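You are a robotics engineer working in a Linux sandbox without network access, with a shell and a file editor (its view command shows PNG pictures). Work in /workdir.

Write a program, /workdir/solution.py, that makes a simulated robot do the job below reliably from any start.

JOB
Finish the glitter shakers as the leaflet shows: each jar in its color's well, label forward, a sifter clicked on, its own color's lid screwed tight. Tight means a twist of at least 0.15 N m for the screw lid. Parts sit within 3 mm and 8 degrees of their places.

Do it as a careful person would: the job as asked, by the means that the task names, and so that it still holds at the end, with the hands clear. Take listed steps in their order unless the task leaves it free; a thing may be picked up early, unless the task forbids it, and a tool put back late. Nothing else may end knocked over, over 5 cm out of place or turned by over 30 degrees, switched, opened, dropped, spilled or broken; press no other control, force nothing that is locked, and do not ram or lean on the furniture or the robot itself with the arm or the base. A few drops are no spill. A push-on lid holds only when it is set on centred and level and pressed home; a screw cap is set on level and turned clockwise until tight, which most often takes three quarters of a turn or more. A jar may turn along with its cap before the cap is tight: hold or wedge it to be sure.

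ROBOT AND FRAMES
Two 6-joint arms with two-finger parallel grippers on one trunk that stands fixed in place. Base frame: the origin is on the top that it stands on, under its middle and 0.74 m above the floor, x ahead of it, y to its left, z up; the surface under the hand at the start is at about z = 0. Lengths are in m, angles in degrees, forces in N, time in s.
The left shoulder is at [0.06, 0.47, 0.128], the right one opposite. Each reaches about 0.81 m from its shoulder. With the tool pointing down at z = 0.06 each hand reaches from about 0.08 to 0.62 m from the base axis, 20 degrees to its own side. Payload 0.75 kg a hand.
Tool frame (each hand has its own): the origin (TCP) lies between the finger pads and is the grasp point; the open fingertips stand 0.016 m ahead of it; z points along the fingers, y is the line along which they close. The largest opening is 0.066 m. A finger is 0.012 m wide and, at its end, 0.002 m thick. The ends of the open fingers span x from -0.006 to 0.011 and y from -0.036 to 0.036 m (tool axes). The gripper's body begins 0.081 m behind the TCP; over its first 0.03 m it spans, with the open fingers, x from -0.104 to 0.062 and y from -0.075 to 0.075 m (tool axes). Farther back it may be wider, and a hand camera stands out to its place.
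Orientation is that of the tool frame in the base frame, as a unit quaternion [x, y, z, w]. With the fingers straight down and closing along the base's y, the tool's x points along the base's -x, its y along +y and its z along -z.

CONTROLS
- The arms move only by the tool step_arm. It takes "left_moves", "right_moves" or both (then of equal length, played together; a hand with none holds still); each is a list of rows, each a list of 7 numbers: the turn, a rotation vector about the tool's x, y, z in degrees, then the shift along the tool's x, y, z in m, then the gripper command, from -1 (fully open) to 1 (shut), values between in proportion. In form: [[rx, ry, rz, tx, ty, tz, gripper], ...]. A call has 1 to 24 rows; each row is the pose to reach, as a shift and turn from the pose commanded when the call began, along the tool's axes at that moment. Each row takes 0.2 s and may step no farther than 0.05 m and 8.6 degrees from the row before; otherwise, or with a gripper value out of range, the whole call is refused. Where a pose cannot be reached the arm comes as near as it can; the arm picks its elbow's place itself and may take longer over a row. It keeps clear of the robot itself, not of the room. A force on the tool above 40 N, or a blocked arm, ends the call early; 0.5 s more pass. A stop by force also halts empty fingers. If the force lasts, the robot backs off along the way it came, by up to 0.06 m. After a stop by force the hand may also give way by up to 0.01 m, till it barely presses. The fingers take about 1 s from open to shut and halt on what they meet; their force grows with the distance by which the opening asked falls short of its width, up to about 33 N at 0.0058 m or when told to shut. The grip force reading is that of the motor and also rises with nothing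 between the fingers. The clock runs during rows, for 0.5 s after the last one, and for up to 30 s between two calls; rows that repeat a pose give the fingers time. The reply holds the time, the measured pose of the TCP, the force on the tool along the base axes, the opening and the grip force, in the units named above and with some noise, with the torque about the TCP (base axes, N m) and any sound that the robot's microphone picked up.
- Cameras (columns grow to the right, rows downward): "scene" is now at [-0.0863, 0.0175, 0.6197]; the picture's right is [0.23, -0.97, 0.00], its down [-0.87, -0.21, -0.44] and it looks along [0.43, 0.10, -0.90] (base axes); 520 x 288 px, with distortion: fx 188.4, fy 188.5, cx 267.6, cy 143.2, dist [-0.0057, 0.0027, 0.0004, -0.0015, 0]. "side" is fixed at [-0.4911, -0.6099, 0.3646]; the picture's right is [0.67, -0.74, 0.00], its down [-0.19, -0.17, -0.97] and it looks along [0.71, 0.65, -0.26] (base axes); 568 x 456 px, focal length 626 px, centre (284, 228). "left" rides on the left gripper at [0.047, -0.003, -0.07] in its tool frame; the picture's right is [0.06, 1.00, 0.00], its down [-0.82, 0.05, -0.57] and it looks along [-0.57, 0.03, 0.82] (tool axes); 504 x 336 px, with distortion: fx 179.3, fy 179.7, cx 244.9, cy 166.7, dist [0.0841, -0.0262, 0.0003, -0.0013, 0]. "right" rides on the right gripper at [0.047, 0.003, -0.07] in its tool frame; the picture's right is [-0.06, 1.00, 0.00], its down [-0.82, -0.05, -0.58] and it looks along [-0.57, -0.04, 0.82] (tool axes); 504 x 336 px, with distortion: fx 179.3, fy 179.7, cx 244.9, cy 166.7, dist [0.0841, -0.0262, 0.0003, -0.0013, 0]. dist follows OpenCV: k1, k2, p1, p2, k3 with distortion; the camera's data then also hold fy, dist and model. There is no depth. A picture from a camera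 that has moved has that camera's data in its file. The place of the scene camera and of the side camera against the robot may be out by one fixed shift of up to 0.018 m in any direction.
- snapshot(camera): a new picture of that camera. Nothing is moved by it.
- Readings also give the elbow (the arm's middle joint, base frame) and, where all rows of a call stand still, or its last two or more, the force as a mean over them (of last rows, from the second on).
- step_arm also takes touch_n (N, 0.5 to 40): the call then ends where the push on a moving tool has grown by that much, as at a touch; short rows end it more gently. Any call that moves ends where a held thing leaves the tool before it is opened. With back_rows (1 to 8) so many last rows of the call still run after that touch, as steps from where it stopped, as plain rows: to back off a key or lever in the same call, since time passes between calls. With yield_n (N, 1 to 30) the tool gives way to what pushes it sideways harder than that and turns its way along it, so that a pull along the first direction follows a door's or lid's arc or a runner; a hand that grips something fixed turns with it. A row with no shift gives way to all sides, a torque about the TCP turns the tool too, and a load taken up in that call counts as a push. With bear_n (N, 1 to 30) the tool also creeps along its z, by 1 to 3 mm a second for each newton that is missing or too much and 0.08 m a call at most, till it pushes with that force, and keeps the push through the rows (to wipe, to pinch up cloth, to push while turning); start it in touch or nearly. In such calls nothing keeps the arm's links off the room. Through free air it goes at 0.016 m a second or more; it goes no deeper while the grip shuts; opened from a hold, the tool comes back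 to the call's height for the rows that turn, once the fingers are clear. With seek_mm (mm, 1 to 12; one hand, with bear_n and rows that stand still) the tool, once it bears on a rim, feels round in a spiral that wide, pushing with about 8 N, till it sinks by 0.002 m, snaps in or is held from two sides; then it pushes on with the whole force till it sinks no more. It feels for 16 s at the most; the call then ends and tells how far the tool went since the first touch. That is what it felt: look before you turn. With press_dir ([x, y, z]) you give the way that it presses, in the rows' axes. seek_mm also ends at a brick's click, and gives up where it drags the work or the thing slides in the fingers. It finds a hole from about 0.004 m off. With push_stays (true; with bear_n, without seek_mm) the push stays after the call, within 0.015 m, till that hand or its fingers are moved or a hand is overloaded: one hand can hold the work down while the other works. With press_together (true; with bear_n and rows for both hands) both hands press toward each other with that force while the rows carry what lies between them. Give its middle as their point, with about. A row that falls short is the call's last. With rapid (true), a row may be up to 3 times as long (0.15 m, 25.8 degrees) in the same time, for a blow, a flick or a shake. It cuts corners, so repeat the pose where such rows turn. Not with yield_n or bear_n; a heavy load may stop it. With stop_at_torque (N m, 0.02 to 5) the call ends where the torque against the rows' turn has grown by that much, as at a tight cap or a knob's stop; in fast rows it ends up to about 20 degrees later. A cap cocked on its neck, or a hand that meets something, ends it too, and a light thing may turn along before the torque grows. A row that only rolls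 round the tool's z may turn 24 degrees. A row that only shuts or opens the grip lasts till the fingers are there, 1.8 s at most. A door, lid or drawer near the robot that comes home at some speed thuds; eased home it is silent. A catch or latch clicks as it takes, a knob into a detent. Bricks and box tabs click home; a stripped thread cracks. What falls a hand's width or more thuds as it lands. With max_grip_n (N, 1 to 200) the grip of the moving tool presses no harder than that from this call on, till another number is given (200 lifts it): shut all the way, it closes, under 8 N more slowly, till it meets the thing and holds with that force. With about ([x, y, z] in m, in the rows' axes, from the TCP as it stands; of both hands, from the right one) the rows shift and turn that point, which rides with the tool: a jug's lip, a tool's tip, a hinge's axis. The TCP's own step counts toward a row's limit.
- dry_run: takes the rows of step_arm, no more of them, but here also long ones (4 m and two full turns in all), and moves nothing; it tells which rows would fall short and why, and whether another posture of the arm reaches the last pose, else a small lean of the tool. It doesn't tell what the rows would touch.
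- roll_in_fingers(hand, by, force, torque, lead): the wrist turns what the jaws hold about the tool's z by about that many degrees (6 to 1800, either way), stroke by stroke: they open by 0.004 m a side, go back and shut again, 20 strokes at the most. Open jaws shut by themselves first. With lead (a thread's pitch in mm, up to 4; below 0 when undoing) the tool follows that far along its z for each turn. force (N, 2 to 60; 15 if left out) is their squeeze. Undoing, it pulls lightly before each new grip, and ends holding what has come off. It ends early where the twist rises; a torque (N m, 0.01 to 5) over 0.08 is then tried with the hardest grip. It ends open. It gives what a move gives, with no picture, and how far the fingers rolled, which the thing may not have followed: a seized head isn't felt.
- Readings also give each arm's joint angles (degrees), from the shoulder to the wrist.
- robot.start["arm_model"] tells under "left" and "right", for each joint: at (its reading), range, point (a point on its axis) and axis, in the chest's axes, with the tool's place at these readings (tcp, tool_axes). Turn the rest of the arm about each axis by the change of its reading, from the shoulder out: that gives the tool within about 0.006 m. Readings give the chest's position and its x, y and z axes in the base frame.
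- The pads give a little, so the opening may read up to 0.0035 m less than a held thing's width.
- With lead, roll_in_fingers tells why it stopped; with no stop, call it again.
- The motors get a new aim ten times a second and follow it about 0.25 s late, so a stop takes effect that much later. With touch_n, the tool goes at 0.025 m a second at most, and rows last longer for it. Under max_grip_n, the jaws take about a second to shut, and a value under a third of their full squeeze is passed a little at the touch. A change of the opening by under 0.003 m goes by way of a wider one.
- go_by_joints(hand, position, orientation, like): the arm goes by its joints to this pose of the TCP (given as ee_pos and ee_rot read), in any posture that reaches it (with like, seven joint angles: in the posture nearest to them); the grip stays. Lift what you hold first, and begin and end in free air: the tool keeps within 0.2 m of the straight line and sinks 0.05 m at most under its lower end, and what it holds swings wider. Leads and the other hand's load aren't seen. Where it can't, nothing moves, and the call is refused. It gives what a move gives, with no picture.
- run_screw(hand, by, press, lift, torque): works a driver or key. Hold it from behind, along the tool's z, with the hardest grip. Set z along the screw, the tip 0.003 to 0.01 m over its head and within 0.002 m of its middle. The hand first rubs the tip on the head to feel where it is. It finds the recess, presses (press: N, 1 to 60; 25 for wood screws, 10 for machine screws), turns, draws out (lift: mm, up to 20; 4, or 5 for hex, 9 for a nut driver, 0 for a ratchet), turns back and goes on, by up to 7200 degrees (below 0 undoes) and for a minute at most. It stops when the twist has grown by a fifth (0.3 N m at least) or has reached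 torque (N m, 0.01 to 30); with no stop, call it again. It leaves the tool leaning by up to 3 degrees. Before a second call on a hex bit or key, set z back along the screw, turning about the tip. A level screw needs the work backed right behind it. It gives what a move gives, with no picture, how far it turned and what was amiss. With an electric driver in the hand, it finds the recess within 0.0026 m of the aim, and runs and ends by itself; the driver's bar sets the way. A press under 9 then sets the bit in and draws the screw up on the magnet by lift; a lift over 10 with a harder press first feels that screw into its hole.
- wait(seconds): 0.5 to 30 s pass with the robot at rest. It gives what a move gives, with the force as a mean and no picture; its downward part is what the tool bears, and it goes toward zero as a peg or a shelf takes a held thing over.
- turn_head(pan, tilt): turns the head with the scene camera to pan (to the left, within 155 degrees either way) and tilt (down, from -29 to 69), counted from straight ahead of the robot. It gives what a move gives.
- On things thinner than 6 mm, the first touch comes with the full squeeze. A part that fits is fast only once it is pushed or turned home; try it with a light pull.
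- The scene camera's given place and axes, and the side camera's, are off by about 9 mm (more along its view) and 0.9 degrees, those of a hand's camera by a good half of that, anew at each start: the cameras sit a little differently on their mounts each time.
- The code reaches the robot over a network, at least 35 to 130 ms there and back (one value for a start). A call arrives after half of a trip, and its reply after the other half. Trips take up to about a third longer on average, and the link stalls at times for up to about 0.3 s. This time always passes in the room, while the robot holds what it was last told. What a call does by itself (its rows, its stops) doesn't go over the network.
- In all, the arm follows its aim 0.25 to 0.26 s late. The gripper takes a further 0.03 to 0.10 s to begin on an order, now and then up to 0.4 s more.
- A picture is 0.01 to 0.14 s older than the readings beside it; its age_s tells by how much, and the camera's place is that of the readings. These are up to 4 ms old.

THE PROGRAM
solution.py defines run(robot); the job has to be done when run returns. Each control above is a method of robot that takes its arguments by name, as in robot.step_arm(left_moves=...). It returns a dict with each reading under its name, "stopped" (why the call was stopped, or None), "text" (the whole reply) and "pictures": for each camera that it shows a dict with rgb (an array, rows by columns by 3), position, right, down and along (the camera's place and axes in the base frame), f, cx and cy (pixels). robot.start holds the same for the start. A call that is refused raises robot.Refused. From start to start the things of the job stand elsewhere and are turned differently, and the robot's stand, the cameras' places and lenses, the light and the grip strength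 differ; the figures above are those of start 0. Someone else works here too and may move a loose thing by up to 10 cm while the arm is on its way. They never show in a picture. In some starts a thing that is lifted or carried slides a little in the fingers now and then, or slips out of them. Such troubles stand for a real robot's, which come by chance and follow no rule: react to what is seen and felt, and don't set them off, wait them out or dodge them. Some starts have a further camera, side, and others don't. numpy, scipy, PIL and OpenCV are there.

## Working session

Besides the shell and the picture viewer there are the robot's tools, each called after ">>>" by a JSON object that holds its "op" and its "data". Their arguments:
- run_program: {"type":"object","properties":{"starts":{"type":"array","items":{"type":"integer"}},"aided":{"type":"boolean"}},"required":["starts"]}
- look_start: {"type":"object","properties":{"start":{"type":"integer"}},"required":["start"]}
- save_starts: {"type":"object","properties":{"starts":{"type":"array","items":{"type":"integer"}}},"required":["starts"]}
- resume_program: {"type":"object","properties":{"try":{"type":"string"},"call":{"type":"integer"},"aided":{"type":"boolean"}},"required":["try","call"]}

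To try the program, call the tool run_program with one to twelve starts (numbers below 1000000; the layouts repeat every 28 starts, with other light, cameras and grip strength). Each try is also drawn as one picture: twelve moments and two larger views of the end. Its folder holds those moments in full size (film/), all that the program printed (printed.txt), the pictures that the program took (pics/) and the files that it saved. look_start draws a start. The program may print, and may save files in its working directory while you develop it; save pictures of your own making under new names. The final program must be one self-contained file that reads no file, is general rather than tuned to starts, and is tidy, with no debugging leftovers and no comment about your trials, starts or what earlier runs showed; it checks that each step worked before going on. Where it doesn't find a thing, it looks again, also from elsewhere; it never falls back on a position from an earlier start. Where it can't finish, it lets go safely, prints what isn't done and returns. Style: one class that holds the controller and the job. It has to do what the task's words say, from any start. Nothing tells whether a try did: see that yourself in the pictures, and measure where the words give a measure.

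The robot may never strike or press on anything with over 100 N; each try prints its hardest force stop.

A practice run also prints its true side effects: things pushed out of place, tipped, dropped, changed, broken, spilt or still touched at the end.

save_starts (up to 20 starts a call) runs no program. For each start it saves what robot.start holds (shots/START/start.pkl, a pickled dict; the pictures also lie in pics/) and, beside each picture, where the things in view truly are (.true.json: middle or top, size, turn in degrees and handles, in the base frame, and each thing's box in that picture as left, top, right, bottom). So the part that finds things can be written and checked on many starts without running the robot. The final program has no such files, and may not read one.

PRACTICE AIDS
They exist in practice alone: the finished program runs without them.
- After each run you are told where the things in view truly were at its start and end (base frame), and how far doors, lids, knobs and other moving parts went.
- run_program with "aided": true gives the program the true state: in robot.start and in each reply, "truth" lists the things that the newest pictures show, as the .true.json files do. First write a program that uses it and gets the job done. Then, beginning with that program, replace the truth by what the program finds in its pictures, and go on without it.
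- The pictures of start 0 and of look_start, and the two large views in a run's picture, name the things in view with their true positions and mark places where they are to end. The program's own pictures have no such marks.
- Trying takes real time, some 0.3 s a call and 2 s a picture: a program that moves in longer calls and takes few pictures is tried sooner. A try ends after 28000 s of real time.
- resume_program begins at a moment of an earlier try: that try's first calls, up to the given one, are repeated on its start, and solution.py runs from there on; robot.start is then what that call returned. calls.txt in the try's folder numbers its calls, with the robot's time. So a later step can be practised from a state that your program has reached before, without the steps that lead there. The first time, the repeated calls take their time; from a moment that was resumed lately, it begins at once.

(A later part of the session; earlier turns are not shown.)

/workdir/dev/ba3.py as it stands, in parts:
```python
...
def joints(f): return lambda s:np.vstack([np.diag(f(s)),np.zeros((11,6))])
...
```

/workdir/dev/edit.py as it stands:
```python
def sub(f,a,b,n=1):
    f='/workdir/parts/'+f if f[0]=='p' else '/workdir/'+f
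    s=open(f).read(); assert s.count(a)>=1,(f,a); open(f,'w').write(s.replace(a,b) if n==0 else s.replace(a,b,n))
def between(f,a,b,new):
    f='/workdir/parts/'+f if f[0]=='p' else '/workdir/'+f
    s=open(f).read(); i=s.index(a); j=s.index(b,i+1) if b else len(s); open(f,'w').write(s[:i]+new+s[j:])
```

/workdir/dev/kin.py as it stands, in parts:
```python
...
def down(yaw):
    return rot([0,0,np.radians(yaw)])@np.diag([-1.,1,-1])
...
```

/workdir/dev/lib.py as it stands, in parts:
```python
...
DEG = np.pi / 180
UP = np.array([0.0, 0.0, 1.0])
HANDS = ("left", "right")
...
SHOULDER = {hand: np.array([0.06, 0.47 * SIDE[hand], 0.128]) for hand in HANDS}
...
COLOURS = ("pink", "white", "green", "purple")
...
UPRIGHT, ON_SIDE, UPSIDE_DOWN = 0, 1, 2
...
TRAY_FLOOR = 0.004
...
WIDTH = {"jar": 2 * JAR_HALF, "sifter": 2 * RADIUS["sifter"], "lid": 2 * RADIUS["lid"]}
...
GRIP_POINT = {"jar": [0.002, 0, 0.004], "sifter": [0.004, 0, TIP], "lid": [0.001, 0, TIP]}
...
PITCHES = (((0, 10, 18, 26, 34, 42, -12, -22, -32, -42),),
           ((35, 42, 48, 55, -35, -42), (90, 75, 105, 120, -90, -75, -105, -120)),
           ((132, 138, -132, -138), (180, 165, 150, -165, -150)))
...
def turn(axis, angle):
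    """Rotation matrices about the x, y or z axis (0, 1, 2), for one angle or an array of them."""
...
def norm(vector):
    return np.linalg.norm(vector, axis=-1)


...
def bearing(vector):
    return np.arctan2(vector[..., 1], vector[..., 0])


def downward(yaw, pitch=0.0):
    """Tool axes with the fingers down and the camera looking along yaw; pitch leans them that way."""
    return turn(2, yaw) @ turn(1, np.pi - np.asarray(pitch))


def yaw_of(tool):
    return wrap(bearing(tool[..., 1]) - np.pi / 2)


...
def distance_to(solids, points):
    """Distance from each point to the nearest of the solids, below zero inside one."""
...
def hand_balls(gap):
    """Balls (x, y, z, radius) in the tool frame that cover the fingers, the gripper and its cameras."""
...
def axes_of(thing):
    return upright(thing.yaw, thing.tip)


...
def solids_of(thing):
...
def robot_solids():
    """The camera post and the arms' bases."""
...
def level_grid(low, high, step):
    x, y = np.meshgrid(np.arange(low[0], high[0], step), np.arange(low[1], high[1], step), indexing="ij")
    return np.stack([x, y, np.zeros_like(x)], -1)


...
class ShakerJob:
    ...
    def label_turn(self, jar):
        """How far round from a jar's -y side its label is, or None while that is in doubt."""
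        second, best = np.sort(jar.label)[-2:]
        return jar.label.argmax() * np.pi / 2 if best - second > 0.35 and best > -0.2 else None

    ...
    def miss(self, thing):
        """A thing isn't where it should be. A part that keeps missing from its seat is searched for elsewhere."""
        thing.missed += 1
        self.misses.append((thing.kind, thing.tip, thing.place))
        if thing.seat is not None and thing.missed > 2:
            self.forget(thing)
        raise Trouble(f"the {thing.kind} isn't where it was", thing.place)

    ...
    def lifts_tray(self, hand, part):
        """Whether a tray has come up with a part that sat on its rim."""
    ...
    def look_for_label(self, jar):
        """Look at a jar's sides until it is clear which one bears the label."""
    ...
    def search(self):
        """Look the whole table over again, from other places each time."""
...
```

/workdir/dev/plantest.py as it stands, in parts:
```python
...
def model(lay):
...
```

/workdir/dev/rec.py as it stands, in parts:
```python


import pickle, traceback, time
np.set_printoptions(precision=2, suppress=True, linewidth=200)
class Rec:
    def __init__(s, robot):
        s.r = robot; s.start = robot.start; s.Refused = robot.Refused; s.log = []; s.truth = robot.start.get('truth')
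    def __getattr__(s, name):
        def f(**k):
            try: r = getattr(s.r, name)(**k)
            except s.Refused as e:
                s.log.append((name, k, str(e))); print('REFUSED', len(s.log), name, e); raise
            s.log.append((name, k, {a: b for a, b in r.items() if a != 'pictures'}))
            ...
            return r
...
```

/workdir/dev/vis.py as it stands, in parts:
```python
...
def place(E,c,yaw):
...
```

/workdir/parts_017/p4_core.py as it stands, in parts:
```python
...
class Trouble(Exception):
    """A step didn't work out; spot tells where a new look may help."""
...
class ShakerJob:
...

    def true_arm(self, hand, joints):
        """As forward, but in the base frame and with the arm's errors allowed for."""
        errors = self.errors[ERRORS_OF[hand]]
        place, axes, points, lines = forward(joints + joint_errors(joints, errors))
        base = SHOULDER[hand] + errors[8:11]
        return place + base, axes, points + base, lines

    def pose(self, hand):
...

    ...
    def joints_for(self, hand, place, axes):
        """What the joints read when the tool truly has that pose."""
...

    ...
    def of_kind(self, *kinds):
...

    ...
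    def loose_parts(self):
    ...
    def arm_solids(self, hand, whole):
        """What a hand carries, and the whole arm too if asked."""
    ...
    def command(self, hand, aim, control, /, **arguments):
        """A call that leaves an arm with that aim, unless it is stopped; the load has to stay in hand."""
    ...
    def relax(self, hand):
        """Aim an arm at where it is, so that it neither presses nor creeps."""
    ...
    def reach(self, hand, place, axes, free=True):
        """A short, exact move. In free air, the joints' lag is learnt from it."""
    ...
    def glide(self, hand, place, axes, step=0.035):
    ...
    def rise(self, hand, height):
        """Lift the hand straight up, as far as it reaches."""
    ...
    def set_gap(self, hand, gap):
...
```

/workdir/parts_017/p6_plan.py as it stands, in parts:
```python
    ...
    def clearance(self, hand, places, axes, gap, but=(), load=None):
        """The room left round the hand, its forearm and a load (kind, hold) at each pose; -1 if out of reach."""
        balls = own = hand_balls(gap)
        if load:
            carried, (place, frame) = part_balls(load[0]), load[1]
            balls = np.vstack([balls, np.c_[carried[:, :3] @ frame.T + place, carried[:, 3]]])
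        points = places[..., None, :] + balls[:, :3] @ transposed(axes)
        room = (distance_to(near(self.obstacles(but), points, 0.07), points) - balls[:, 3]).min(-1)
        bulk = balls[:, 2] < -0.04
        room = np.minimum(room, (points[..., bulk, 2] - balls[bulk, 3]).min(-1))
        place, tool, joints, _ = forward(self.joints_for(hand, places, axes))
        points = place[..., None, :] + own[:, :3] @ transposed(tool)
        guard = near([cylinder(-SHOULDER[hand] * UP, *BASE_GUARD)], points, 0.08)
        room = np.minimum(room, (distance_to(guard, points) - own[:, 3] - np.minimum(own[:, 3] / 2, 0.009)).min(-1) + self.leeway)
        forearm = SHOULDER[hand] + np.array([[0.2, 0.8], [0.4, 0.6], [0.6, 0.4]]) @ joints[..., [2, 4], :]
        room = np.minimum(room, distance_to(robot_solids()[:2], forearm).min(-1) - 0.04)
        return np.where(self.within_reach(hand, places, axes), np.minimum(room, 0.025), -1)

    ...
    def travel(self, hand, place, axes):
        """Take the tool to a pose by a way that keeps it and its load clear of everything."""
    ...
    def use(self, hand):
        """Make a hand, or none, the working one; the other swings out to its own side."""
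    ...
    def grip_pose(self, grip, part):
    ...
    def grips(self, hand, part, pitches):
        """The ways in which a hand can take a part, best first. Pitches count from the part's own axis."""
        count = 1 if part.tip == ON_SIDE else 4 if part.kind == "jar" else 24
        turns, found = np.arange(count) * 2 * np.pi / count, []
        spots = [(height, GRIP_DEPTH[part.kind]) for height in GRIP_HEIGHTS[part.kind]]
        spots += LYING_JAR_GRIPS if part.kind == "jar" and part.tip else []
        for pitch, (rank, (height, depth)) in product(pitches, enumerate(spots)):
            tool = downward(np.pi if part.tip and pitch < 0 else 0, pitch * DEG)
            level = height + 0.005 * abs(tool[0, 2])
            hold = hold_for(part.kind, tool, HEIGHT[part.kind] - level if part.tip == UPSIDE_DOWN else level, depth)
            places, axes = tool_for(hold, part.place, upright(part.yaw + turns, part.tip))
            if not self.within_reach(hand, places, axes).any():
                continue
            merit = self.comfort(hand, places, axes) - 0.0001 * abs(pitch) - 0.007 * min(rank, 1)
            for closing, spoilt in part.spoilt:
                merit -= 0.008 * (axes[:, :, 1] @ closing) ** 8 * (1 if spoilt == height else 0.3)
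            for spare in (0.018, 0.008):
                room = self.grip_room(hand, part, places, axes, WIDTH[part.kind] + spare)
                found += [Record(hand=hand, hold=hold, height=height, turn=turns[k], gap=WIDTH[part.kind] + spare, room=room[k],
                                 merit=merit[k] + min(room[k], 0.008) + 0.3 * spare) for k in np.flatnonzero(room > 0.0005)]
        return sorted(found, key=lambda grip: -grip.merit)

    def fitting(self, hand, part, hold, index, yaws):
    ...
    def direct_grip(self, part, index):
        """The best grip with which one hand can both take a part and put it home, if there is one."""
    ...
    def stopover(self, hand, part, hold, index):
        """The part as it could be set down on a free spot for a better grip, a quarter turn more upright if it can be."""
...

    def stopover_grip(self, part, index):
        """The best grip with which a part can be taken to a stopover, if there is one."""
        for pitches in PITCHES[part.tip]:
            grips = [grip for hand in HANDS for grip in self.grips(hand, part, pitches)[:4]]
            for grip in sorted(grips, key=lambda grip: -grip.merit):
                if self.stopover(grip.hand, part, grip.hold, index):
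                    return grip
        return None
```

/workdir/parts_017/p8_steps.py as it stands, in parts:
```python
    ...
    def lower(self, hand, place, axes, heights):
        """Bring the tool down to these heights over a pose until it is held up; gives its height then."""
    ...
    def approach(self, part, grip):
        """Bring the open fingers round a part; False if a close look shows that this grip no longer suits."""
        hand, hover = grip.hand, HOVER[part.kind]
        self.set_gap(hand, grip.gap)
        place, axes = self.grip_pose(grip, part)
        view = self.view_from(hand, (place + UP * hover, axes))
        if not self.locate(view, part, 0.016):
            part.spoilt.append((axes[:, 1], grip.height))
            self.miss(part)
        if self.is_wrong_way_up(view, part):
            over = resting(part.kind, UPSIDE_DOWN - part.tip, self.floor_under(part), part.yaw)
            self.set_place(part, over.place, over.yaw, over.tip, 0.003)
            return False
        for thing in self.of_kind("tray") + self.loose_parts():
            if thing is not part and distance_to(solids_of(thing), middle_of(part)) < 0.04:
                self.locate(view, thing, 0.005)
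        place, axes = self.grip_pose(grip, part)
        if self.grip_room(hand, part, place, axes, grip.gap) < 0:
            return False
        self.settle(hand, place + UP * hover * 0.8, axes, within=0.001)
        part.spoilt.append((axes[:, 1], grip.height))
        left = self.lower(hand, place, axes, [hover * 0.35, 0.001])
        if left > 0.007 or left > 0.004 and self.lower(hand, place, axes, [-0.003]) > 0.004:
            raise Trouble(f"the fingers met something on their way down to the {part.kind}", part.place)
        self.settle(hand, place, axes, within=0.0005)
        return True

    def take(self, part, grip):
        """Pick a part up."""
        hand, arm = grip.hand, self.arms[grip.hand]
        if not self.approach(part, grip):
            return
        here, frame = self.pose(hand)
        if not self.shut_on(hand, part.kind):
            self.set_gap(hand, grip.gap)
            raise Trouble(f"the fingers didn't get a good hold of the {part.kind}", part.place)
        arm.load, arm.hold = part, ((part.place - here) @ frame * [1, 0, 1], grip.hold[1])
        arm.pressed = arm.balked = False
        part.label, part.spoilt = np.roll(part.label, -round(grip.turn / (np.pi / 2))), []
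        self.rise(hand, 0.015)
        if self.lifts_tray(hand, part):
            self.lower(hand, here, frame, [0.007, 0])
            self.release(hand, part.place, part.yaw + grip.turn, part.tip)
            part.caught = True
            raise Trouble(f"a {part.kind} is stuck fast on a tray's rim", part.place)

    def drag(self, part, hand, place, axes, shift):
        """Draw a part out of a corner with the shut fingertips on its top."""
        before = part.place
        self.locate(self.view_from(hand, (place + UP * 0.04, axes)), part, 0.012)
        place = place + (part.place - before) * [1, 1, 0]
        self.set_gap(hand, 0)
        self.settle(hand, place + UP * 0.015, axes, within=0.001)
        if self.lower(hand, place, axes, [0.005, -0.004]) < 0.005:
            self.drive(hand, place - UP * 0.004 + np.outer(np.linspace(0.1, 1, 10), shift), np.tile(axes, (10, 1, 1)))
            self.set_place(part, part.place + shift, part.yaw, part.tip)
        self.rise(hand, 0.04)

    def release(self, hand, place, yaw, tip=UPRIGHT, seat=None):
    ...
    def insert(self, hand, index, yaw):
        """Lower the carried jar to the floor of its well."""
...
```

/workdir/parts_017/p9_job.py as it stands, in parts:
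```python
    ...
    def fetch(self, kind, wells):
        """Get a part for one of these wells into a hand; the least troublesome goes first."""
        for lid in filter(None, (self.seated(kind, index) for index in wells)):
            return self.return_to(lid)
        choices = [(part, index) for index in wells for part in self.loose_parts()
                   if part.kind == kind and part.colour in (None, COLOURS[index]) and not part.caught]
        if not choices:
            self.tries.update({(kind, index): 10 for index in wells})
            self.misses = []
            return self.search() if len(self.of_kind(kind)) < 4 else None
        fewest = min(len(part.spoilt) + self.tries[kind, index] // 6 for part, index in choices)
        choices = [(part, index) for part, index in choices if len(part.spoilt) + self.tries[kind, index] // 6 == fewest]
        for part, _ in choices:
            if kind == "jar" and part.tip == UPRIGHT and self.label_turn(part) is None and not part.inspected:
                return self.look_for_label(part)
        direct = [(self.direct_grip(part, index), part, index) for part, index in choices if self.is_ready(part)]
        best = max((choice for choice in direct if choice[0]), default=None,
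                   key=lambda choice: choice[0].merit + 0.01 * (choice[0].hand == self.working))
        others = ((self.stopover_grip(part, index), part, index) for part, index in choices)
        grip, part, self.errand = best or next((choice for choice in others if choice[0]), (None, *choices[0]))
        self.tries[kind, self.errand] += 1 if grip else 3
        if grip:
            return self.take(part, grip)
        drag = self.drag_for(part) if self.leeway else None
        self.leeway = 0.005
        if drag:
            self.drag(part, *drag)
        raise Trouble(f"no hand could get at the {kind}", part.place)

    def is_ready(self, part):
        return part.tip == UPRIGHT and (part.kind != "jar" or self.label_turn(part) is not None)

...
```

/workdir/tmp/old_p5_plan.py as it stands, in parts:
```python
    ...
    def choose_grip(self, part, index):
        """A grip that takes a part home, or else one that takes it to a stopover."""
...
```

```bash
cd /workdir && python3 - <<'E'
exec(open('dev/edit.py').read())
sub('p6_plan.py','''        forearm = SHOULDER[hand] + np.array([[0.2, 0.8], [0.4, 0.6], [0.6, 0.4]]) @ joints[..., [2, 4], :]
        room = np.minimum(room, distance_to(robot_solids()[:2], forearm).min(-1) - 0.04)
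''','''        forearm = SHOULDER[hand] + np.linspace([0.1, 0.9], [0.6, 0.4], 6) @ joints[..., [2, 4], :]
        room = np.minimum(room, distance_to(robot_solids()[:2], forearm).min(-1) - 0.055)
''')
sub('p6_plan.py','''            for closing, spoilt in part.spoilt:
                merit -= 0.008 * (axes[:, :, 1] @ closing) ** 8 * (1 if spoilt == height else 0.3)
''','''            for spoilt in part.spoilt:
                alike = (axes[:, :, 1] @ spoilt.closing) ** 8 * (1 if spoilt.height == height else 0.3)
                merit -= 0.008 * alike + 0.002 * (spoilt.hand == hand)
''')
sub('p6_plan.py','''                found += [Record(hand=hand, hold=hold, height=height, turn=turns[k], gap=WIDTH[part.kind] + spare, room=room[k],
                                 merit=merit[k] + min(room[k], 0.008) + 0.3 * spare) for k in np.flatnonzero(room > 0.0005)]
''','''                found += [Record(hand=hand, hold=hold, height=height, turn=turns[k], gap=WIDTH[part.kind] + spare,
                                 closing=axes[k, :, 1], room=room[k], merit=merit[k] + min(room[k], 0.008) + 0.3 * spare)
                          for k in np.flatnonzero(room > 0.0005)]
''')
sub('p6_plan.py','''    def stopover_grip(self, part, index):''','''    def props(self, hand, part):
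        """Poses in which a hand can hold down the tray that a part sticks on, each with its leverage against a pull."""
        tray = min(self.of_kind("tray"), key=lambda tray: distance_to(solids_of(tray), part.place))
        half, frame = np.array(tray.half), axes_of(tray)
        at, spots = (part.place - tray.place) @ frame, level_grid(0.015 - half, half - 0.015, 0.01).reshape(-1, 3)
        leverage = np.min([(half - side * spots[:, :2]) / np.maximum(half - side * at[:2], 0.01) for side in (-1, 1)], (0, 2))
        spots, found = tray.place + spots @ frame.T + UP * TRAY_FLOOR, []
        for pitch, roll in product((0, 20, 35, 45, 55), (0, 90, -90)):
            axes = downward(bearing(spots - SHOULDER[hand]), pitch * DEG) @ turn(2, roll * DEG)
            places = spots - axes @ GRIP_POINT["sifter"]
            room = np.min([self.clearance(hand, places - axes[..., 2] * back, axes, 0) for back in (0, 0.03, 0.07)], axis=0)
            found += [Record(hand=hand, place=places[k], axes=axes[k], leverage=leverage[k])
                      for k in np.flatnonzero((room > 0.004) & (leverage > 0.3) & (norm(spots - part.place) > 0.04))]
        return sorted(found, key=lambda prop: -prop.leverage)[:300]

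    def propped_grip(self, part):
        """The best grip on a stuck part that leaves the other hand room to hold the tray down, if there is one."""
        options, shut = [], hand_balls(0)
        for hand, helper in (HANDS, HANDS[::-1]):
            props = self.props(helper, part)
            others = np.array([prop.place + shut[:, :3] @ prop.axes.T for prop in props]).reshape(-1, len(shut), 1, 3)
            for grip in self.grips(hand, part, PITCHES[UPRIGHT][0])[:60]:
                (place, axes), balls = self.grip_pose(grip, part), hand_balls(WIDTH[part.kind])
                apart = norm(others - place - balls[:, :3] @ axes.T) - shut[:, 3:] - balls[:, 3]
                for k in np.flatnonzero(apart.min((1, 2)) > 0.016)[:1]:
                    grip.prop, grip.merit = props[k], grip.merit + 0.01 * props[k].leverage
                    options.append(grip)
        return max(options, key=lambda grip: grip.merit, default=None)

    def stopover_grip(self, part, index):''')
sub('p8_steps.py','''            part.spoilt.append((axes[:, 1], grip.height))
            self.miss(part)''','''            part.spoilt.append(grip)
            self.miss(part)''')
sub('p8_steps.py','''        part.spoilt.append((axes[:, 1], grip.height))
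''','''        part.spoilt.append(grip)
''')
between('p8_steps.py','''        arm.load, arm.hold = part, ((part.place - here)''','''    def drag(self''','''        if part.caught:
            self.pull_off(hand, grip.prop)
        arm.load, arm.hold = part, ((part.place - here) @ frame * [1, 0, 1], grip.hold[1])
        arm.pressed, arm.balked = part.caught, False
        part.label, part.spoilt = np.roll(part.label, -round(grip.turn / (np.pi / 2))), []
        self.rise(hand, 0.015)
        part.caught = not part.caught and self.lifts_tray(hand, part)
        if part.caught:
            self.lower(hand, here, frame, [0.007, 0])
            self.release(hand, part.place, part.yaw + grip.turn, part.tip)
            raise Trouble(f"a {part.kind} sticks on a tray's rim", part.place)

    def pull_off(self, hand, prop):
        """Pull a gripped part off a tray's rim while the other hand holds the tray down."""
        heaps, back = self.heaps, prop.place - prop.axes[:, 2] * 0.07
        self.heaps, self.working = heaps + self.arm_solids(hand, True), prop.hand
        try:
            self.set_gap(prop.hand, 0)
            self.travel(prop.hand, back, prop.axes)
            self.glide(prop.hand, prop.place + UP * 0.008, prop.axes, 0.015)
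            try:
                for depth in np.arange(0, 0.04, 0.005):
                    self.reach(prop.hand, prop.place - UP * depth, prop.axes, free=False)
                    if self.upward_force(prop.hand) > 18:
                        break
                self.pull_steadily(hand, min(2 + 17 * prop.leverage, 12))
            finally:
                self.relax(hand)
                self.relax(prop.hand)
                self.glide(prop.hand, back + UP * 0.01, prop.axes, 0.015)
                self.use(hand)
        finally:
            self.heaps, self.working = heaps, hand

    def pull_steadily(self, hand, force):
        """Keep a pull on what the fingers grip until it comes away; stop before they slide off it."""
        (place, axes), lead = self.pose(hand), 0.0
        for _ in range(36):
            pull, risen = -self.upward_force(hand), self.pose(hand)[0][2] - place[2]
            if pull < 5 and risen > 0.012:
                return
            if pull > 7 and risen > 0.0065:
                break
            if pull < force:
                lead += 0.002
                self.reach(hand, place + UP * lead, axes, free=False)
            self.command(hand, self.arms[hand].aim, "wait", seconds=0.5 if pull < force else 8)
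        raise Trouble("the part still sticks on the tray's rim", place)

''')
sub('p4_core.py','''    def true_arm(self, hand, joints):''','''    def upward_force(self, hand):
        return self.state[hand + "_wrist_force"][2]

    def true_arm(self, hand, joints):''')
between('p9_job.py','''        choices = [(part, index) for index in wells''','''        drag = self.drag_for''','''        choices = [(part, index) for index in wells for part in self.loose_parts()
                   if part.kind == kind and part.colour in (None, COLOURS[index])]
        if not choices:
            self.tries.update({(kind, index): 10 for index in wells})
            self.misses = []
            return self.search() if len(self.of_kind(kind)) < 4 else None
        bother = [len(part.spoilt) + 3 * part.caught + self.tries[kind, index] // 6 for part, index in choices]
        choices = [choice for choice, amount in zip(choices, bother) if amount == min(bother)]
        for part, _ in choices:
            if kind == "jar" and part.tip == UPRIGHT and self.label_turn(part) is None and not part.inspected:
                return self.look_for_label(part)
        grip, part, self.errand = self.choose_grip(choices)
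        self.tries[kind, self.errand] += 1 if grip and not part.caught else 3
        if grip:
            return self.take(part, grip)
''')
sub('p9_job.py','''    def is_ready(self, part):''','''    def choose_grip(self, choices):
        """A grip, its part and its well: straight home if that can be and hasn't failed too often, else by a stopover."""
        part, index = choices[0]
        if part.caught:
            return self.propped_grip(part), part, index
        direct = [(self.direct_grip(*choice), *choice) for choice in choices if self.is_ready(choice[0]) and not choice[0].caught]
        best = max((choice for choice in direct if choice[0]), default=(None, part, index),
                   key=lambda choice: choice[0].merit + 0.01 * (choice[0].hand == self.working))
        if best[0] and len(best[1].spoilt) < 3:
            return best
        others = ((self.stopover_grip(*choice), *choice) for choice in choices if not choice[0].caught)
        return next((choice for choice in others if choice[0]), best)

    def is_ready(self, part):''')
E
python3 dev/build.py && cat > tmp/g.py <<'E'
import sys; sys.path.insert(0,'/workdir/dev')
exec(open('/workdir/dev/plantest.py').read().rsplit("if __name__",1)[0])
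import os
for seed in range(3):
    os.environ['SEED']=str(seed); J=model(20); part=[t for t in J.of_kind('sifter') if t.place[2]>.004][0]
    t0=time.process_time(); g=J.propped_grip(part); dt=time.process_time()-t0
    if not g: print('none'); continue
    p,a=J.grip_pose(g,part); pr=g.prop
    print('%.1fs'%dt,g.hand,'h',g.height,'gap',g.gap,'room %.1f'%(g.room*1e3),'yaw %.0f pitch %.0f'%(yaw_of(a)/DEG,np.arccos(-a[2,2].clip(-1,1))/DEG),a[:,2].round(2),'prop',pr.hand,(pr.place+pr.axes@GRIP_POINT['sifter']).round(3),'pitch %.0f lev %.2f'%(np.arccos(-pr.axes[2,2])/DEG,pr.leverage),(J.joints_for(pr.hand,pr.place,pr.axes)/DEG).round())
E
OMP_NUM_THREADS=1 python3 tmp/g.py; (OMP_NUM_THREADS=1 python3 dev/plantest.py $(seq 0 13) > tmp/p1.txt &  OMP_NUM_THREADS=1 python3 dev/plantest.py $(seq 14 27) > tmp/p2.txt; wait; cat tmp/p1.txt tmp/p2.txt | cut -c1-170)
```

```text
6.1s right h 0.0025 gap 0.0538 room 10.6 yaw 120 pitch 0 [-0.  0. -1.] prop left [ 0.35 -0.17  0.  ] pitch 35 lev 0.54 [-65.  59.  40.  -1.  45. -88.]
6.1s right h 0.0025 gap 0.0538 room 10.6 yaw 120 pitch 0 [-0.  0. -1.] prop left [ 0.35 -0.17  0.  ] pitch 35 lev 0.54 [-64.  58.  41.   1.  44. -87.]
5.6s right h 0.0025 gap 0.0538 room 10.6 yaw 120 pitch 0 [-0.  0. -1.] prop left [ 0.35 -0.17  0.  ] pitch 35 lev 0.54 [-64.  59.  40.  -0.  44. -89.]
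0 16 8s 12 lJ lJ lJ rJ rS lS rS > lS rS > lS lL rL rL > lL rL > lL
1 16 5s 12 lJ lJ lJ lJ lS rS rS rS > lS lL lL rL rL
2 16 5s 12 lJ lJ lJ > rJ lJ > rJ rS rS rS lS > rS rL rL rL rL(p10) > rL
3 16 9s 12 lJ lJ lJ lJ > rJ rS rS lS rS > lS rL rL > lL rL > lL rL(p10) > lL
4 16 9s 12 lJ lJ lJ lJ rS rS rS > lS rS > lS lL rL rL > lL rL > lL
5 15 7s 12 lJ lJ lJ lJ lS lS rS rS rL rL rL > lL rL > lL
no leaflet 6
6 16 7s 12 rJ lJ lJ lJ > rJ rS rS rS rS > lS rL rL rL rL > lL
7 15 5s 12 lJ lJ lJ lJ(p34)(r2.3) > lJ lS rS rS rS(p32) > lS lL rL rL rL > lL
8 16 7s 12 lJ lJ lJ lJ > rJ rS rS rS > lS rS(p26) > lS rL rL rL > lL rL > lL
9 16 11s 12 lJ lJ lJ lJ rS > lS rS > lS rS > lS rS > lS lL rL > lL rL > lL rL > lL
10 16 11s 12 lJ lJ lJ lJ lS rS > lS rS > lS rS(p10) > lS lL rL > lL rL > lL rL > lL
11 16 9s 12 lJ lJ lJ lJ > rJ rS rS lS lS rL rL(p12) > lL rL > lL rL(p10) > rL
12 16 9s 12 lJ lJ lJ lJ(r2.8) lS lS rS rS > lS rL rL > lL rL > lL rL > lL
13 15 12s 12 lJ lJ lJ lJ lS rS(p22) > lS rS > lS rS(p12) > lS lL rL > lL rL(p22) > lL rL > lL
14 16 5s 12 lJ lJ lJ(r0.8) lJ > rJ rS rS rS lS rL rL^(r0.5) rL > lL rL(p22) > rL
15 16 7s 12 lJ lJ lJ lJ > rJ rS rS rS > lS rS > lS rL rL rL > lL rL > lL
16 16 10s 12 lJ lJ lJ lJ rS rS > lS rS(p12) > lS rS(p12) > lS lL rL(r1.0) rL > lL rL > lL
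17 16 6s 12 lJ lJ rJ lJ > rJ rS rS rS rS(p32) > lS rL rL rL rL > lL
18 16 9s 12 lJ lJ lJ lJ lS rS > lS rS > lS rS > lS lL rL > lL rL(p22) > lL rL > lL
19 15 5s 12 lJ lJ lJ lJ lS rS rS rS^(r0.9) > lS lL lL lL rL
20 16 10s 12 lJ lJ lJ lJ(p10) > lJ lS lS(p10) > lS rS > lS rS > lS lL rL > lL rL > lL rL > lL
21 16 8s 12 lJ lJ lJ lJ lS lS rS > lS rS > lS lL rL > lL rL > lL rL > lL
22 16 8s 12 lJ lJ lJ lJ lS lS rS rS > lS lL rL > lL rL > lL rL(p22) > rL
23 15 10s 12 lJ lJ lJ lJ^(r0.6) lS rS rS > lS rS > lS rL rL > lL rL > lL rL > lL
24 16 9s 12 lJ lJ lJ lJ lS lS rS rS > lS lL lL rL(p10) > lL rL > lL
25 16 10s 12 lJ lJ lJ > rJ lJ > rJ rS rS rS(p10) > rS rS(p32) > lS rL rL rL(r2.2) rL > lL
26 16 9s 12 lJ rJ lJ(p18) > rJ lJ > rJ rS rS lS rS(p12) > rS rL rL rL rL > lL
27 15 11s 12 lJ lJ rJ(p22) > lJ lJ > rJ rS rS lS rS > lS rL rL > lL rL > lL rL(p22) > rL
```

```bash
cd /workdir && ls && ls parts dev runs | head -120 && wc parts/*
```

```text
dev
parts
parts_011
parts_015
parts_016
parts_017
pics
runs
shots
solution.py
start0
tmp
dev:
aid.py
aims.py
ana.py
ba.py
ba2.py
ba3.py
base.py
build.py
calview.py
cover.py
crops.py
drops.py
edit.py
exp1.py
exp2.py
exp3.py
exp4.py
exp6.py
full.py
hang.py
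held.py
hollow.py
kin.py
labels.py
lib.py
mc.py
mont.py
offsurvey.py
pics.py
plantest.py
plot.py
pry.py
pull.py
rec.py
refind.py
replay.py
slides.py
t1.py
t10.py
t11.py
t12.py
t13.py
t14.py
t15.py
t16.py
t17.py
t2.py
t20.py
t21.py
t22.py
t3.py
t4.py
t5.py
t6.py
t7.py
t8.py
t9.py
tl.py
torque.py
trace.py
truepose.py
vis.py

parts:
p0_head.py
p1_geom.py
p2_vision.py
p3_find.py
p4_core.py
p5_survey.py
p6_plan.py
p7_look.py
p8_steps.py
p9_job.py

runs:
003_start0
004_start0
004_start24
004_start5
005_start16
005_start22
005_start3
005_start6
006_start1
006_start19
006_start3
007_start0
007_start1
007_start17
007_start19
008_start1
008_start19
008_start6
009_start28
009_start30
009_start31
009_start32
009_start33
009_start35
009_start37
009_start39
009_start44
009_start48
009_start52
009_start55
010_start57
010_start61
010_start75
011_start100
011_start102
011_start103
011_start104
011_start109
011_start110
011_start111
011_start86
011_start87
011_start88
   103    944   5446 parts/p0_head.py
   244   1380  10034 parts/p1_geom.py
   263   1861  13510 parts/p2_vision.py
   123    841   6674 parts/p3_find.py
   402   2278  20452 parts/p4_core.py
   200   1356  11894 parts/p5_survey.py
   234   1983  15831 parts/p6_plan.py
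   132    867   7477 parts/p7_look.py
   266   1627  14355 parts/p8_steps.py
   141    701   6520 parts/p9_job.py
  2108  13838 112193 total
```

```bash
cd /workdir; cat dev/build.py dev/trace.py
```

```text
import sys,glob
src=''.join(open(f).read() for f in sorted(glob.glob('/workdir/parts/p*.py')))
open('/workdir/dev/lib.py','w').write(src)
if len(sys.argv)>1:
    i=src.find('\ndef run(robot)')
    if i>0: src=src[:i]
    src+=open('/workdir/dev/rec.py').read()+''.join(open(f).read() for f in sys.argv[1:])
open('/workdir/solution.py','w').write(src)
compile(src,'solution.py','exec')

def nm(t): return t.kind[:3] + (t.colour or '')[:2] + ('' if not getattr(t, 'tip', 0) else '@%d' % t.tip)
TN = {'jar': 'glitter jar', 'sifter': 'sifter', 'lid': 'screw lid', 'caddy': 'shaker caddy'}
class Traced(ShakerJob):
    def say(s, *a): print('#%d %.0fs' % (len(s.robot.log), s.state['time']), *a, flush=True)
    def true(s, kind, p, flat=False):
        T = [t for t in s.robot.truth or [] if t['name'] == TN[kind]]
        return min(T, key=lambda t: norm((np.array(t['centre']) - p) * [1, 1, 0.3]), default=None)
    def survey(s):
        super().survey(); s.say('survey', [a.fingers_known for a in s.arms.values()], ' '.join('%s(%.0f,%.0f)' % (nm(t), *(t.place[:2] * 1e3)) for t in s.things), 'heaps', len(s.heaps))
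    def fit(s, view, thing, reach):
        s.lastfit = super().fit(view, thing, reach); return s.lastfit
    def locate(s, view, thing, reach):
        p = thing.place.copy(); ok = super().locate(view, thing, reach); f = s.lastfit
        s.say('  locate', nm(thing), ok, f and '%.2f' % f.merit, (thing.place - p) * 1e3, 'z %.1f' % (thing.place[2] * 1e3)); return ok
    def see_load(s, view):
        arm = s.arms[view.name]; h = arm.hold; super().see_load(view); k = arm.hold; s.delta = (k[0] - h[0]) * 1e3
        s.say('  load', 'UNSEEN' if k is h else '', s.delta)
    def line_up(s, hand, index, yaw):
        s.index = index; return super().line_up(hand, index, yaw)
    def offset(s, hand, axes):
        part, index = s.arms[hand].load, s.index; foot, fr = s.load_pose(hand)
        a = s.true(part.kind, foot + UP * HEIGHT[part.kind] / 2)
        under = KINDS[KINDS.index(part.kind) - 1] if part.kind != 'jar' else 'caddy'
        b = s.true(under, s.caddy.place if under == 'caddy' else s.seat_of(under, index) + UP * HEIGHT[under] / 2)
        if a and b:
            c = np.array(b['centre']) + (turn(2, b['yaw'] * DEG) @ well_offset(index) if under == 'caddy' else 0)
            s.say('  TRUE', part.kind, hand, 'off', ((np.array(a['centre']) - c) @ axes)[:2] * 1e3, 'gap %.0f' % ((a['foot_top_z'][0] - b['foot_top_z'][1]) * 1e3), 'tilt', a['tilt'], 'yaw %.0f' % (wrap((a['yaw'] - b['yaw']) * DEG) / DEG) if under == 'caddy' else '', 'load', s.delta)
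    def take(s, part, grip):
        s.say('TAKE', nm(part), grip.hand, 'for', s.errand, 'gap %.0f h %.1f pitch %.0f' % (grip.gap * 1e3, grip.height * 1e3, np.arccos(-np.clip(grip.hold[1][2, 2], -1, 1)) / DEG), part.place * 1e3); return super().take(part, grip)
    def shut_on(s, hand, kind):
        ok = super().shut_on(hand, kind); s.say('  shut', ok, '%.1f' % (s.gap(hand) * 1e3), 'gf %.0f' % s.state[hand + '_grip_force']); return ok
    def lower(s, hand, place, axes, heights):
        if list(heights) == [-0.003] and s.arms[hand].load: s.offset(hand, axes)
        r = super().lower(hand, place, axes, heights); s.say('  lower', np.array(heights) * 1e3, 'off', (s.pose(hand)[0] - place) @ axes * [1e3, 1e3, -1e3], 'Fz %.1f' % s.state[hand + '_wrist_force'][2], 'snap' * ('heard' in s.state['text'])); return r
    def roll(s, hand, angle, pace, *a, **k):
        j = s.read_joints(hand)[5]; r = super().roll(hand, angle, pace, *a, **k)
        s.say('  roll %.0f got %.1f' % (angle / DEG, (s.read_joints(hand)[5] - j) / DEG), 'z %.1f' % (s.pose(hand)[0][2] * 1e3), 'T', np.array(r[hand + '_torque']), 'F', np.array(r[hand + '_wrist_force']), 'gap %.1f' % (s.gap(hand) * 1e3), 'STOP' * bool(r['stopped']), [l for l in r['text'].split('\n') if 'heard' in l] or ''); return r
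    def screw(s, hand, lid):
        super().screw(hand, lid); s.say('  TIGHT after %.0f' % (lid.turned / DEG), s.true('lid', lid.place), s.true('caddy', lid.place)); s.last = hand, lid
    def stand(s, hand, stood): s.say('STAND', nm(stood), stood.place * 1e3); return super().stand(hand, stood)
    def deliver(s, hand, index): s.say('DELIVER', index); return super().deliver(hand, index)
    def look_for_label(s, jar):
        s.say('LABEL', nm(jar), jar.label); super().look_for_label(jar); s.say('  label', jar.label)
    def forget(s, part): s.say('  forget', nm(part)); super().forget(part)
    def take_stock(s, views, region):
        super().take_stock(views, region); s.say('  stock', len(views), ' '.join('%s(%.0f,%.0f)' % (nm(t), *(t.place[:2] * 1e3)) for t in s.loose_parts()))
    def recover(s, trouble):
        s.say('TROUBLE', trouble); s.notes.append('#%d %s' % (len(s.robot.log), trouble))
        if len(s.notes) > MOST_TROUBLES: raise SystemError('too many troubles')
        super().recover(trouble)
    def fetch(s, *a):
        pickle.dump({k: v for k, v in vars(s).items() if k not in ('robot', 'state')}, open('state%04d.pkl' % len(s.robot.log), 'wb'))
        return super().fetch(*a)
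MOST_TROUBLES = 8
def main(J):
    J.work(); J.finish()
def run(robot):
    import sys
    so = sys.stdout; sys.stdout = open('out.txt', 'w')
    r = Rec(robot); J = Traced(r); J.notes = []
    try: main(J)
    except Exception: traceback.print_exc(file=so, limit=-2); traceback.print_exc(file=sys.stdout)
    sys.stdout.close(); sys.stdout = so
    print(sum(t.home for t in J.things), 'home;', '; '.join(J.notes)[:400])
    r.save(errors=J.errors)
```

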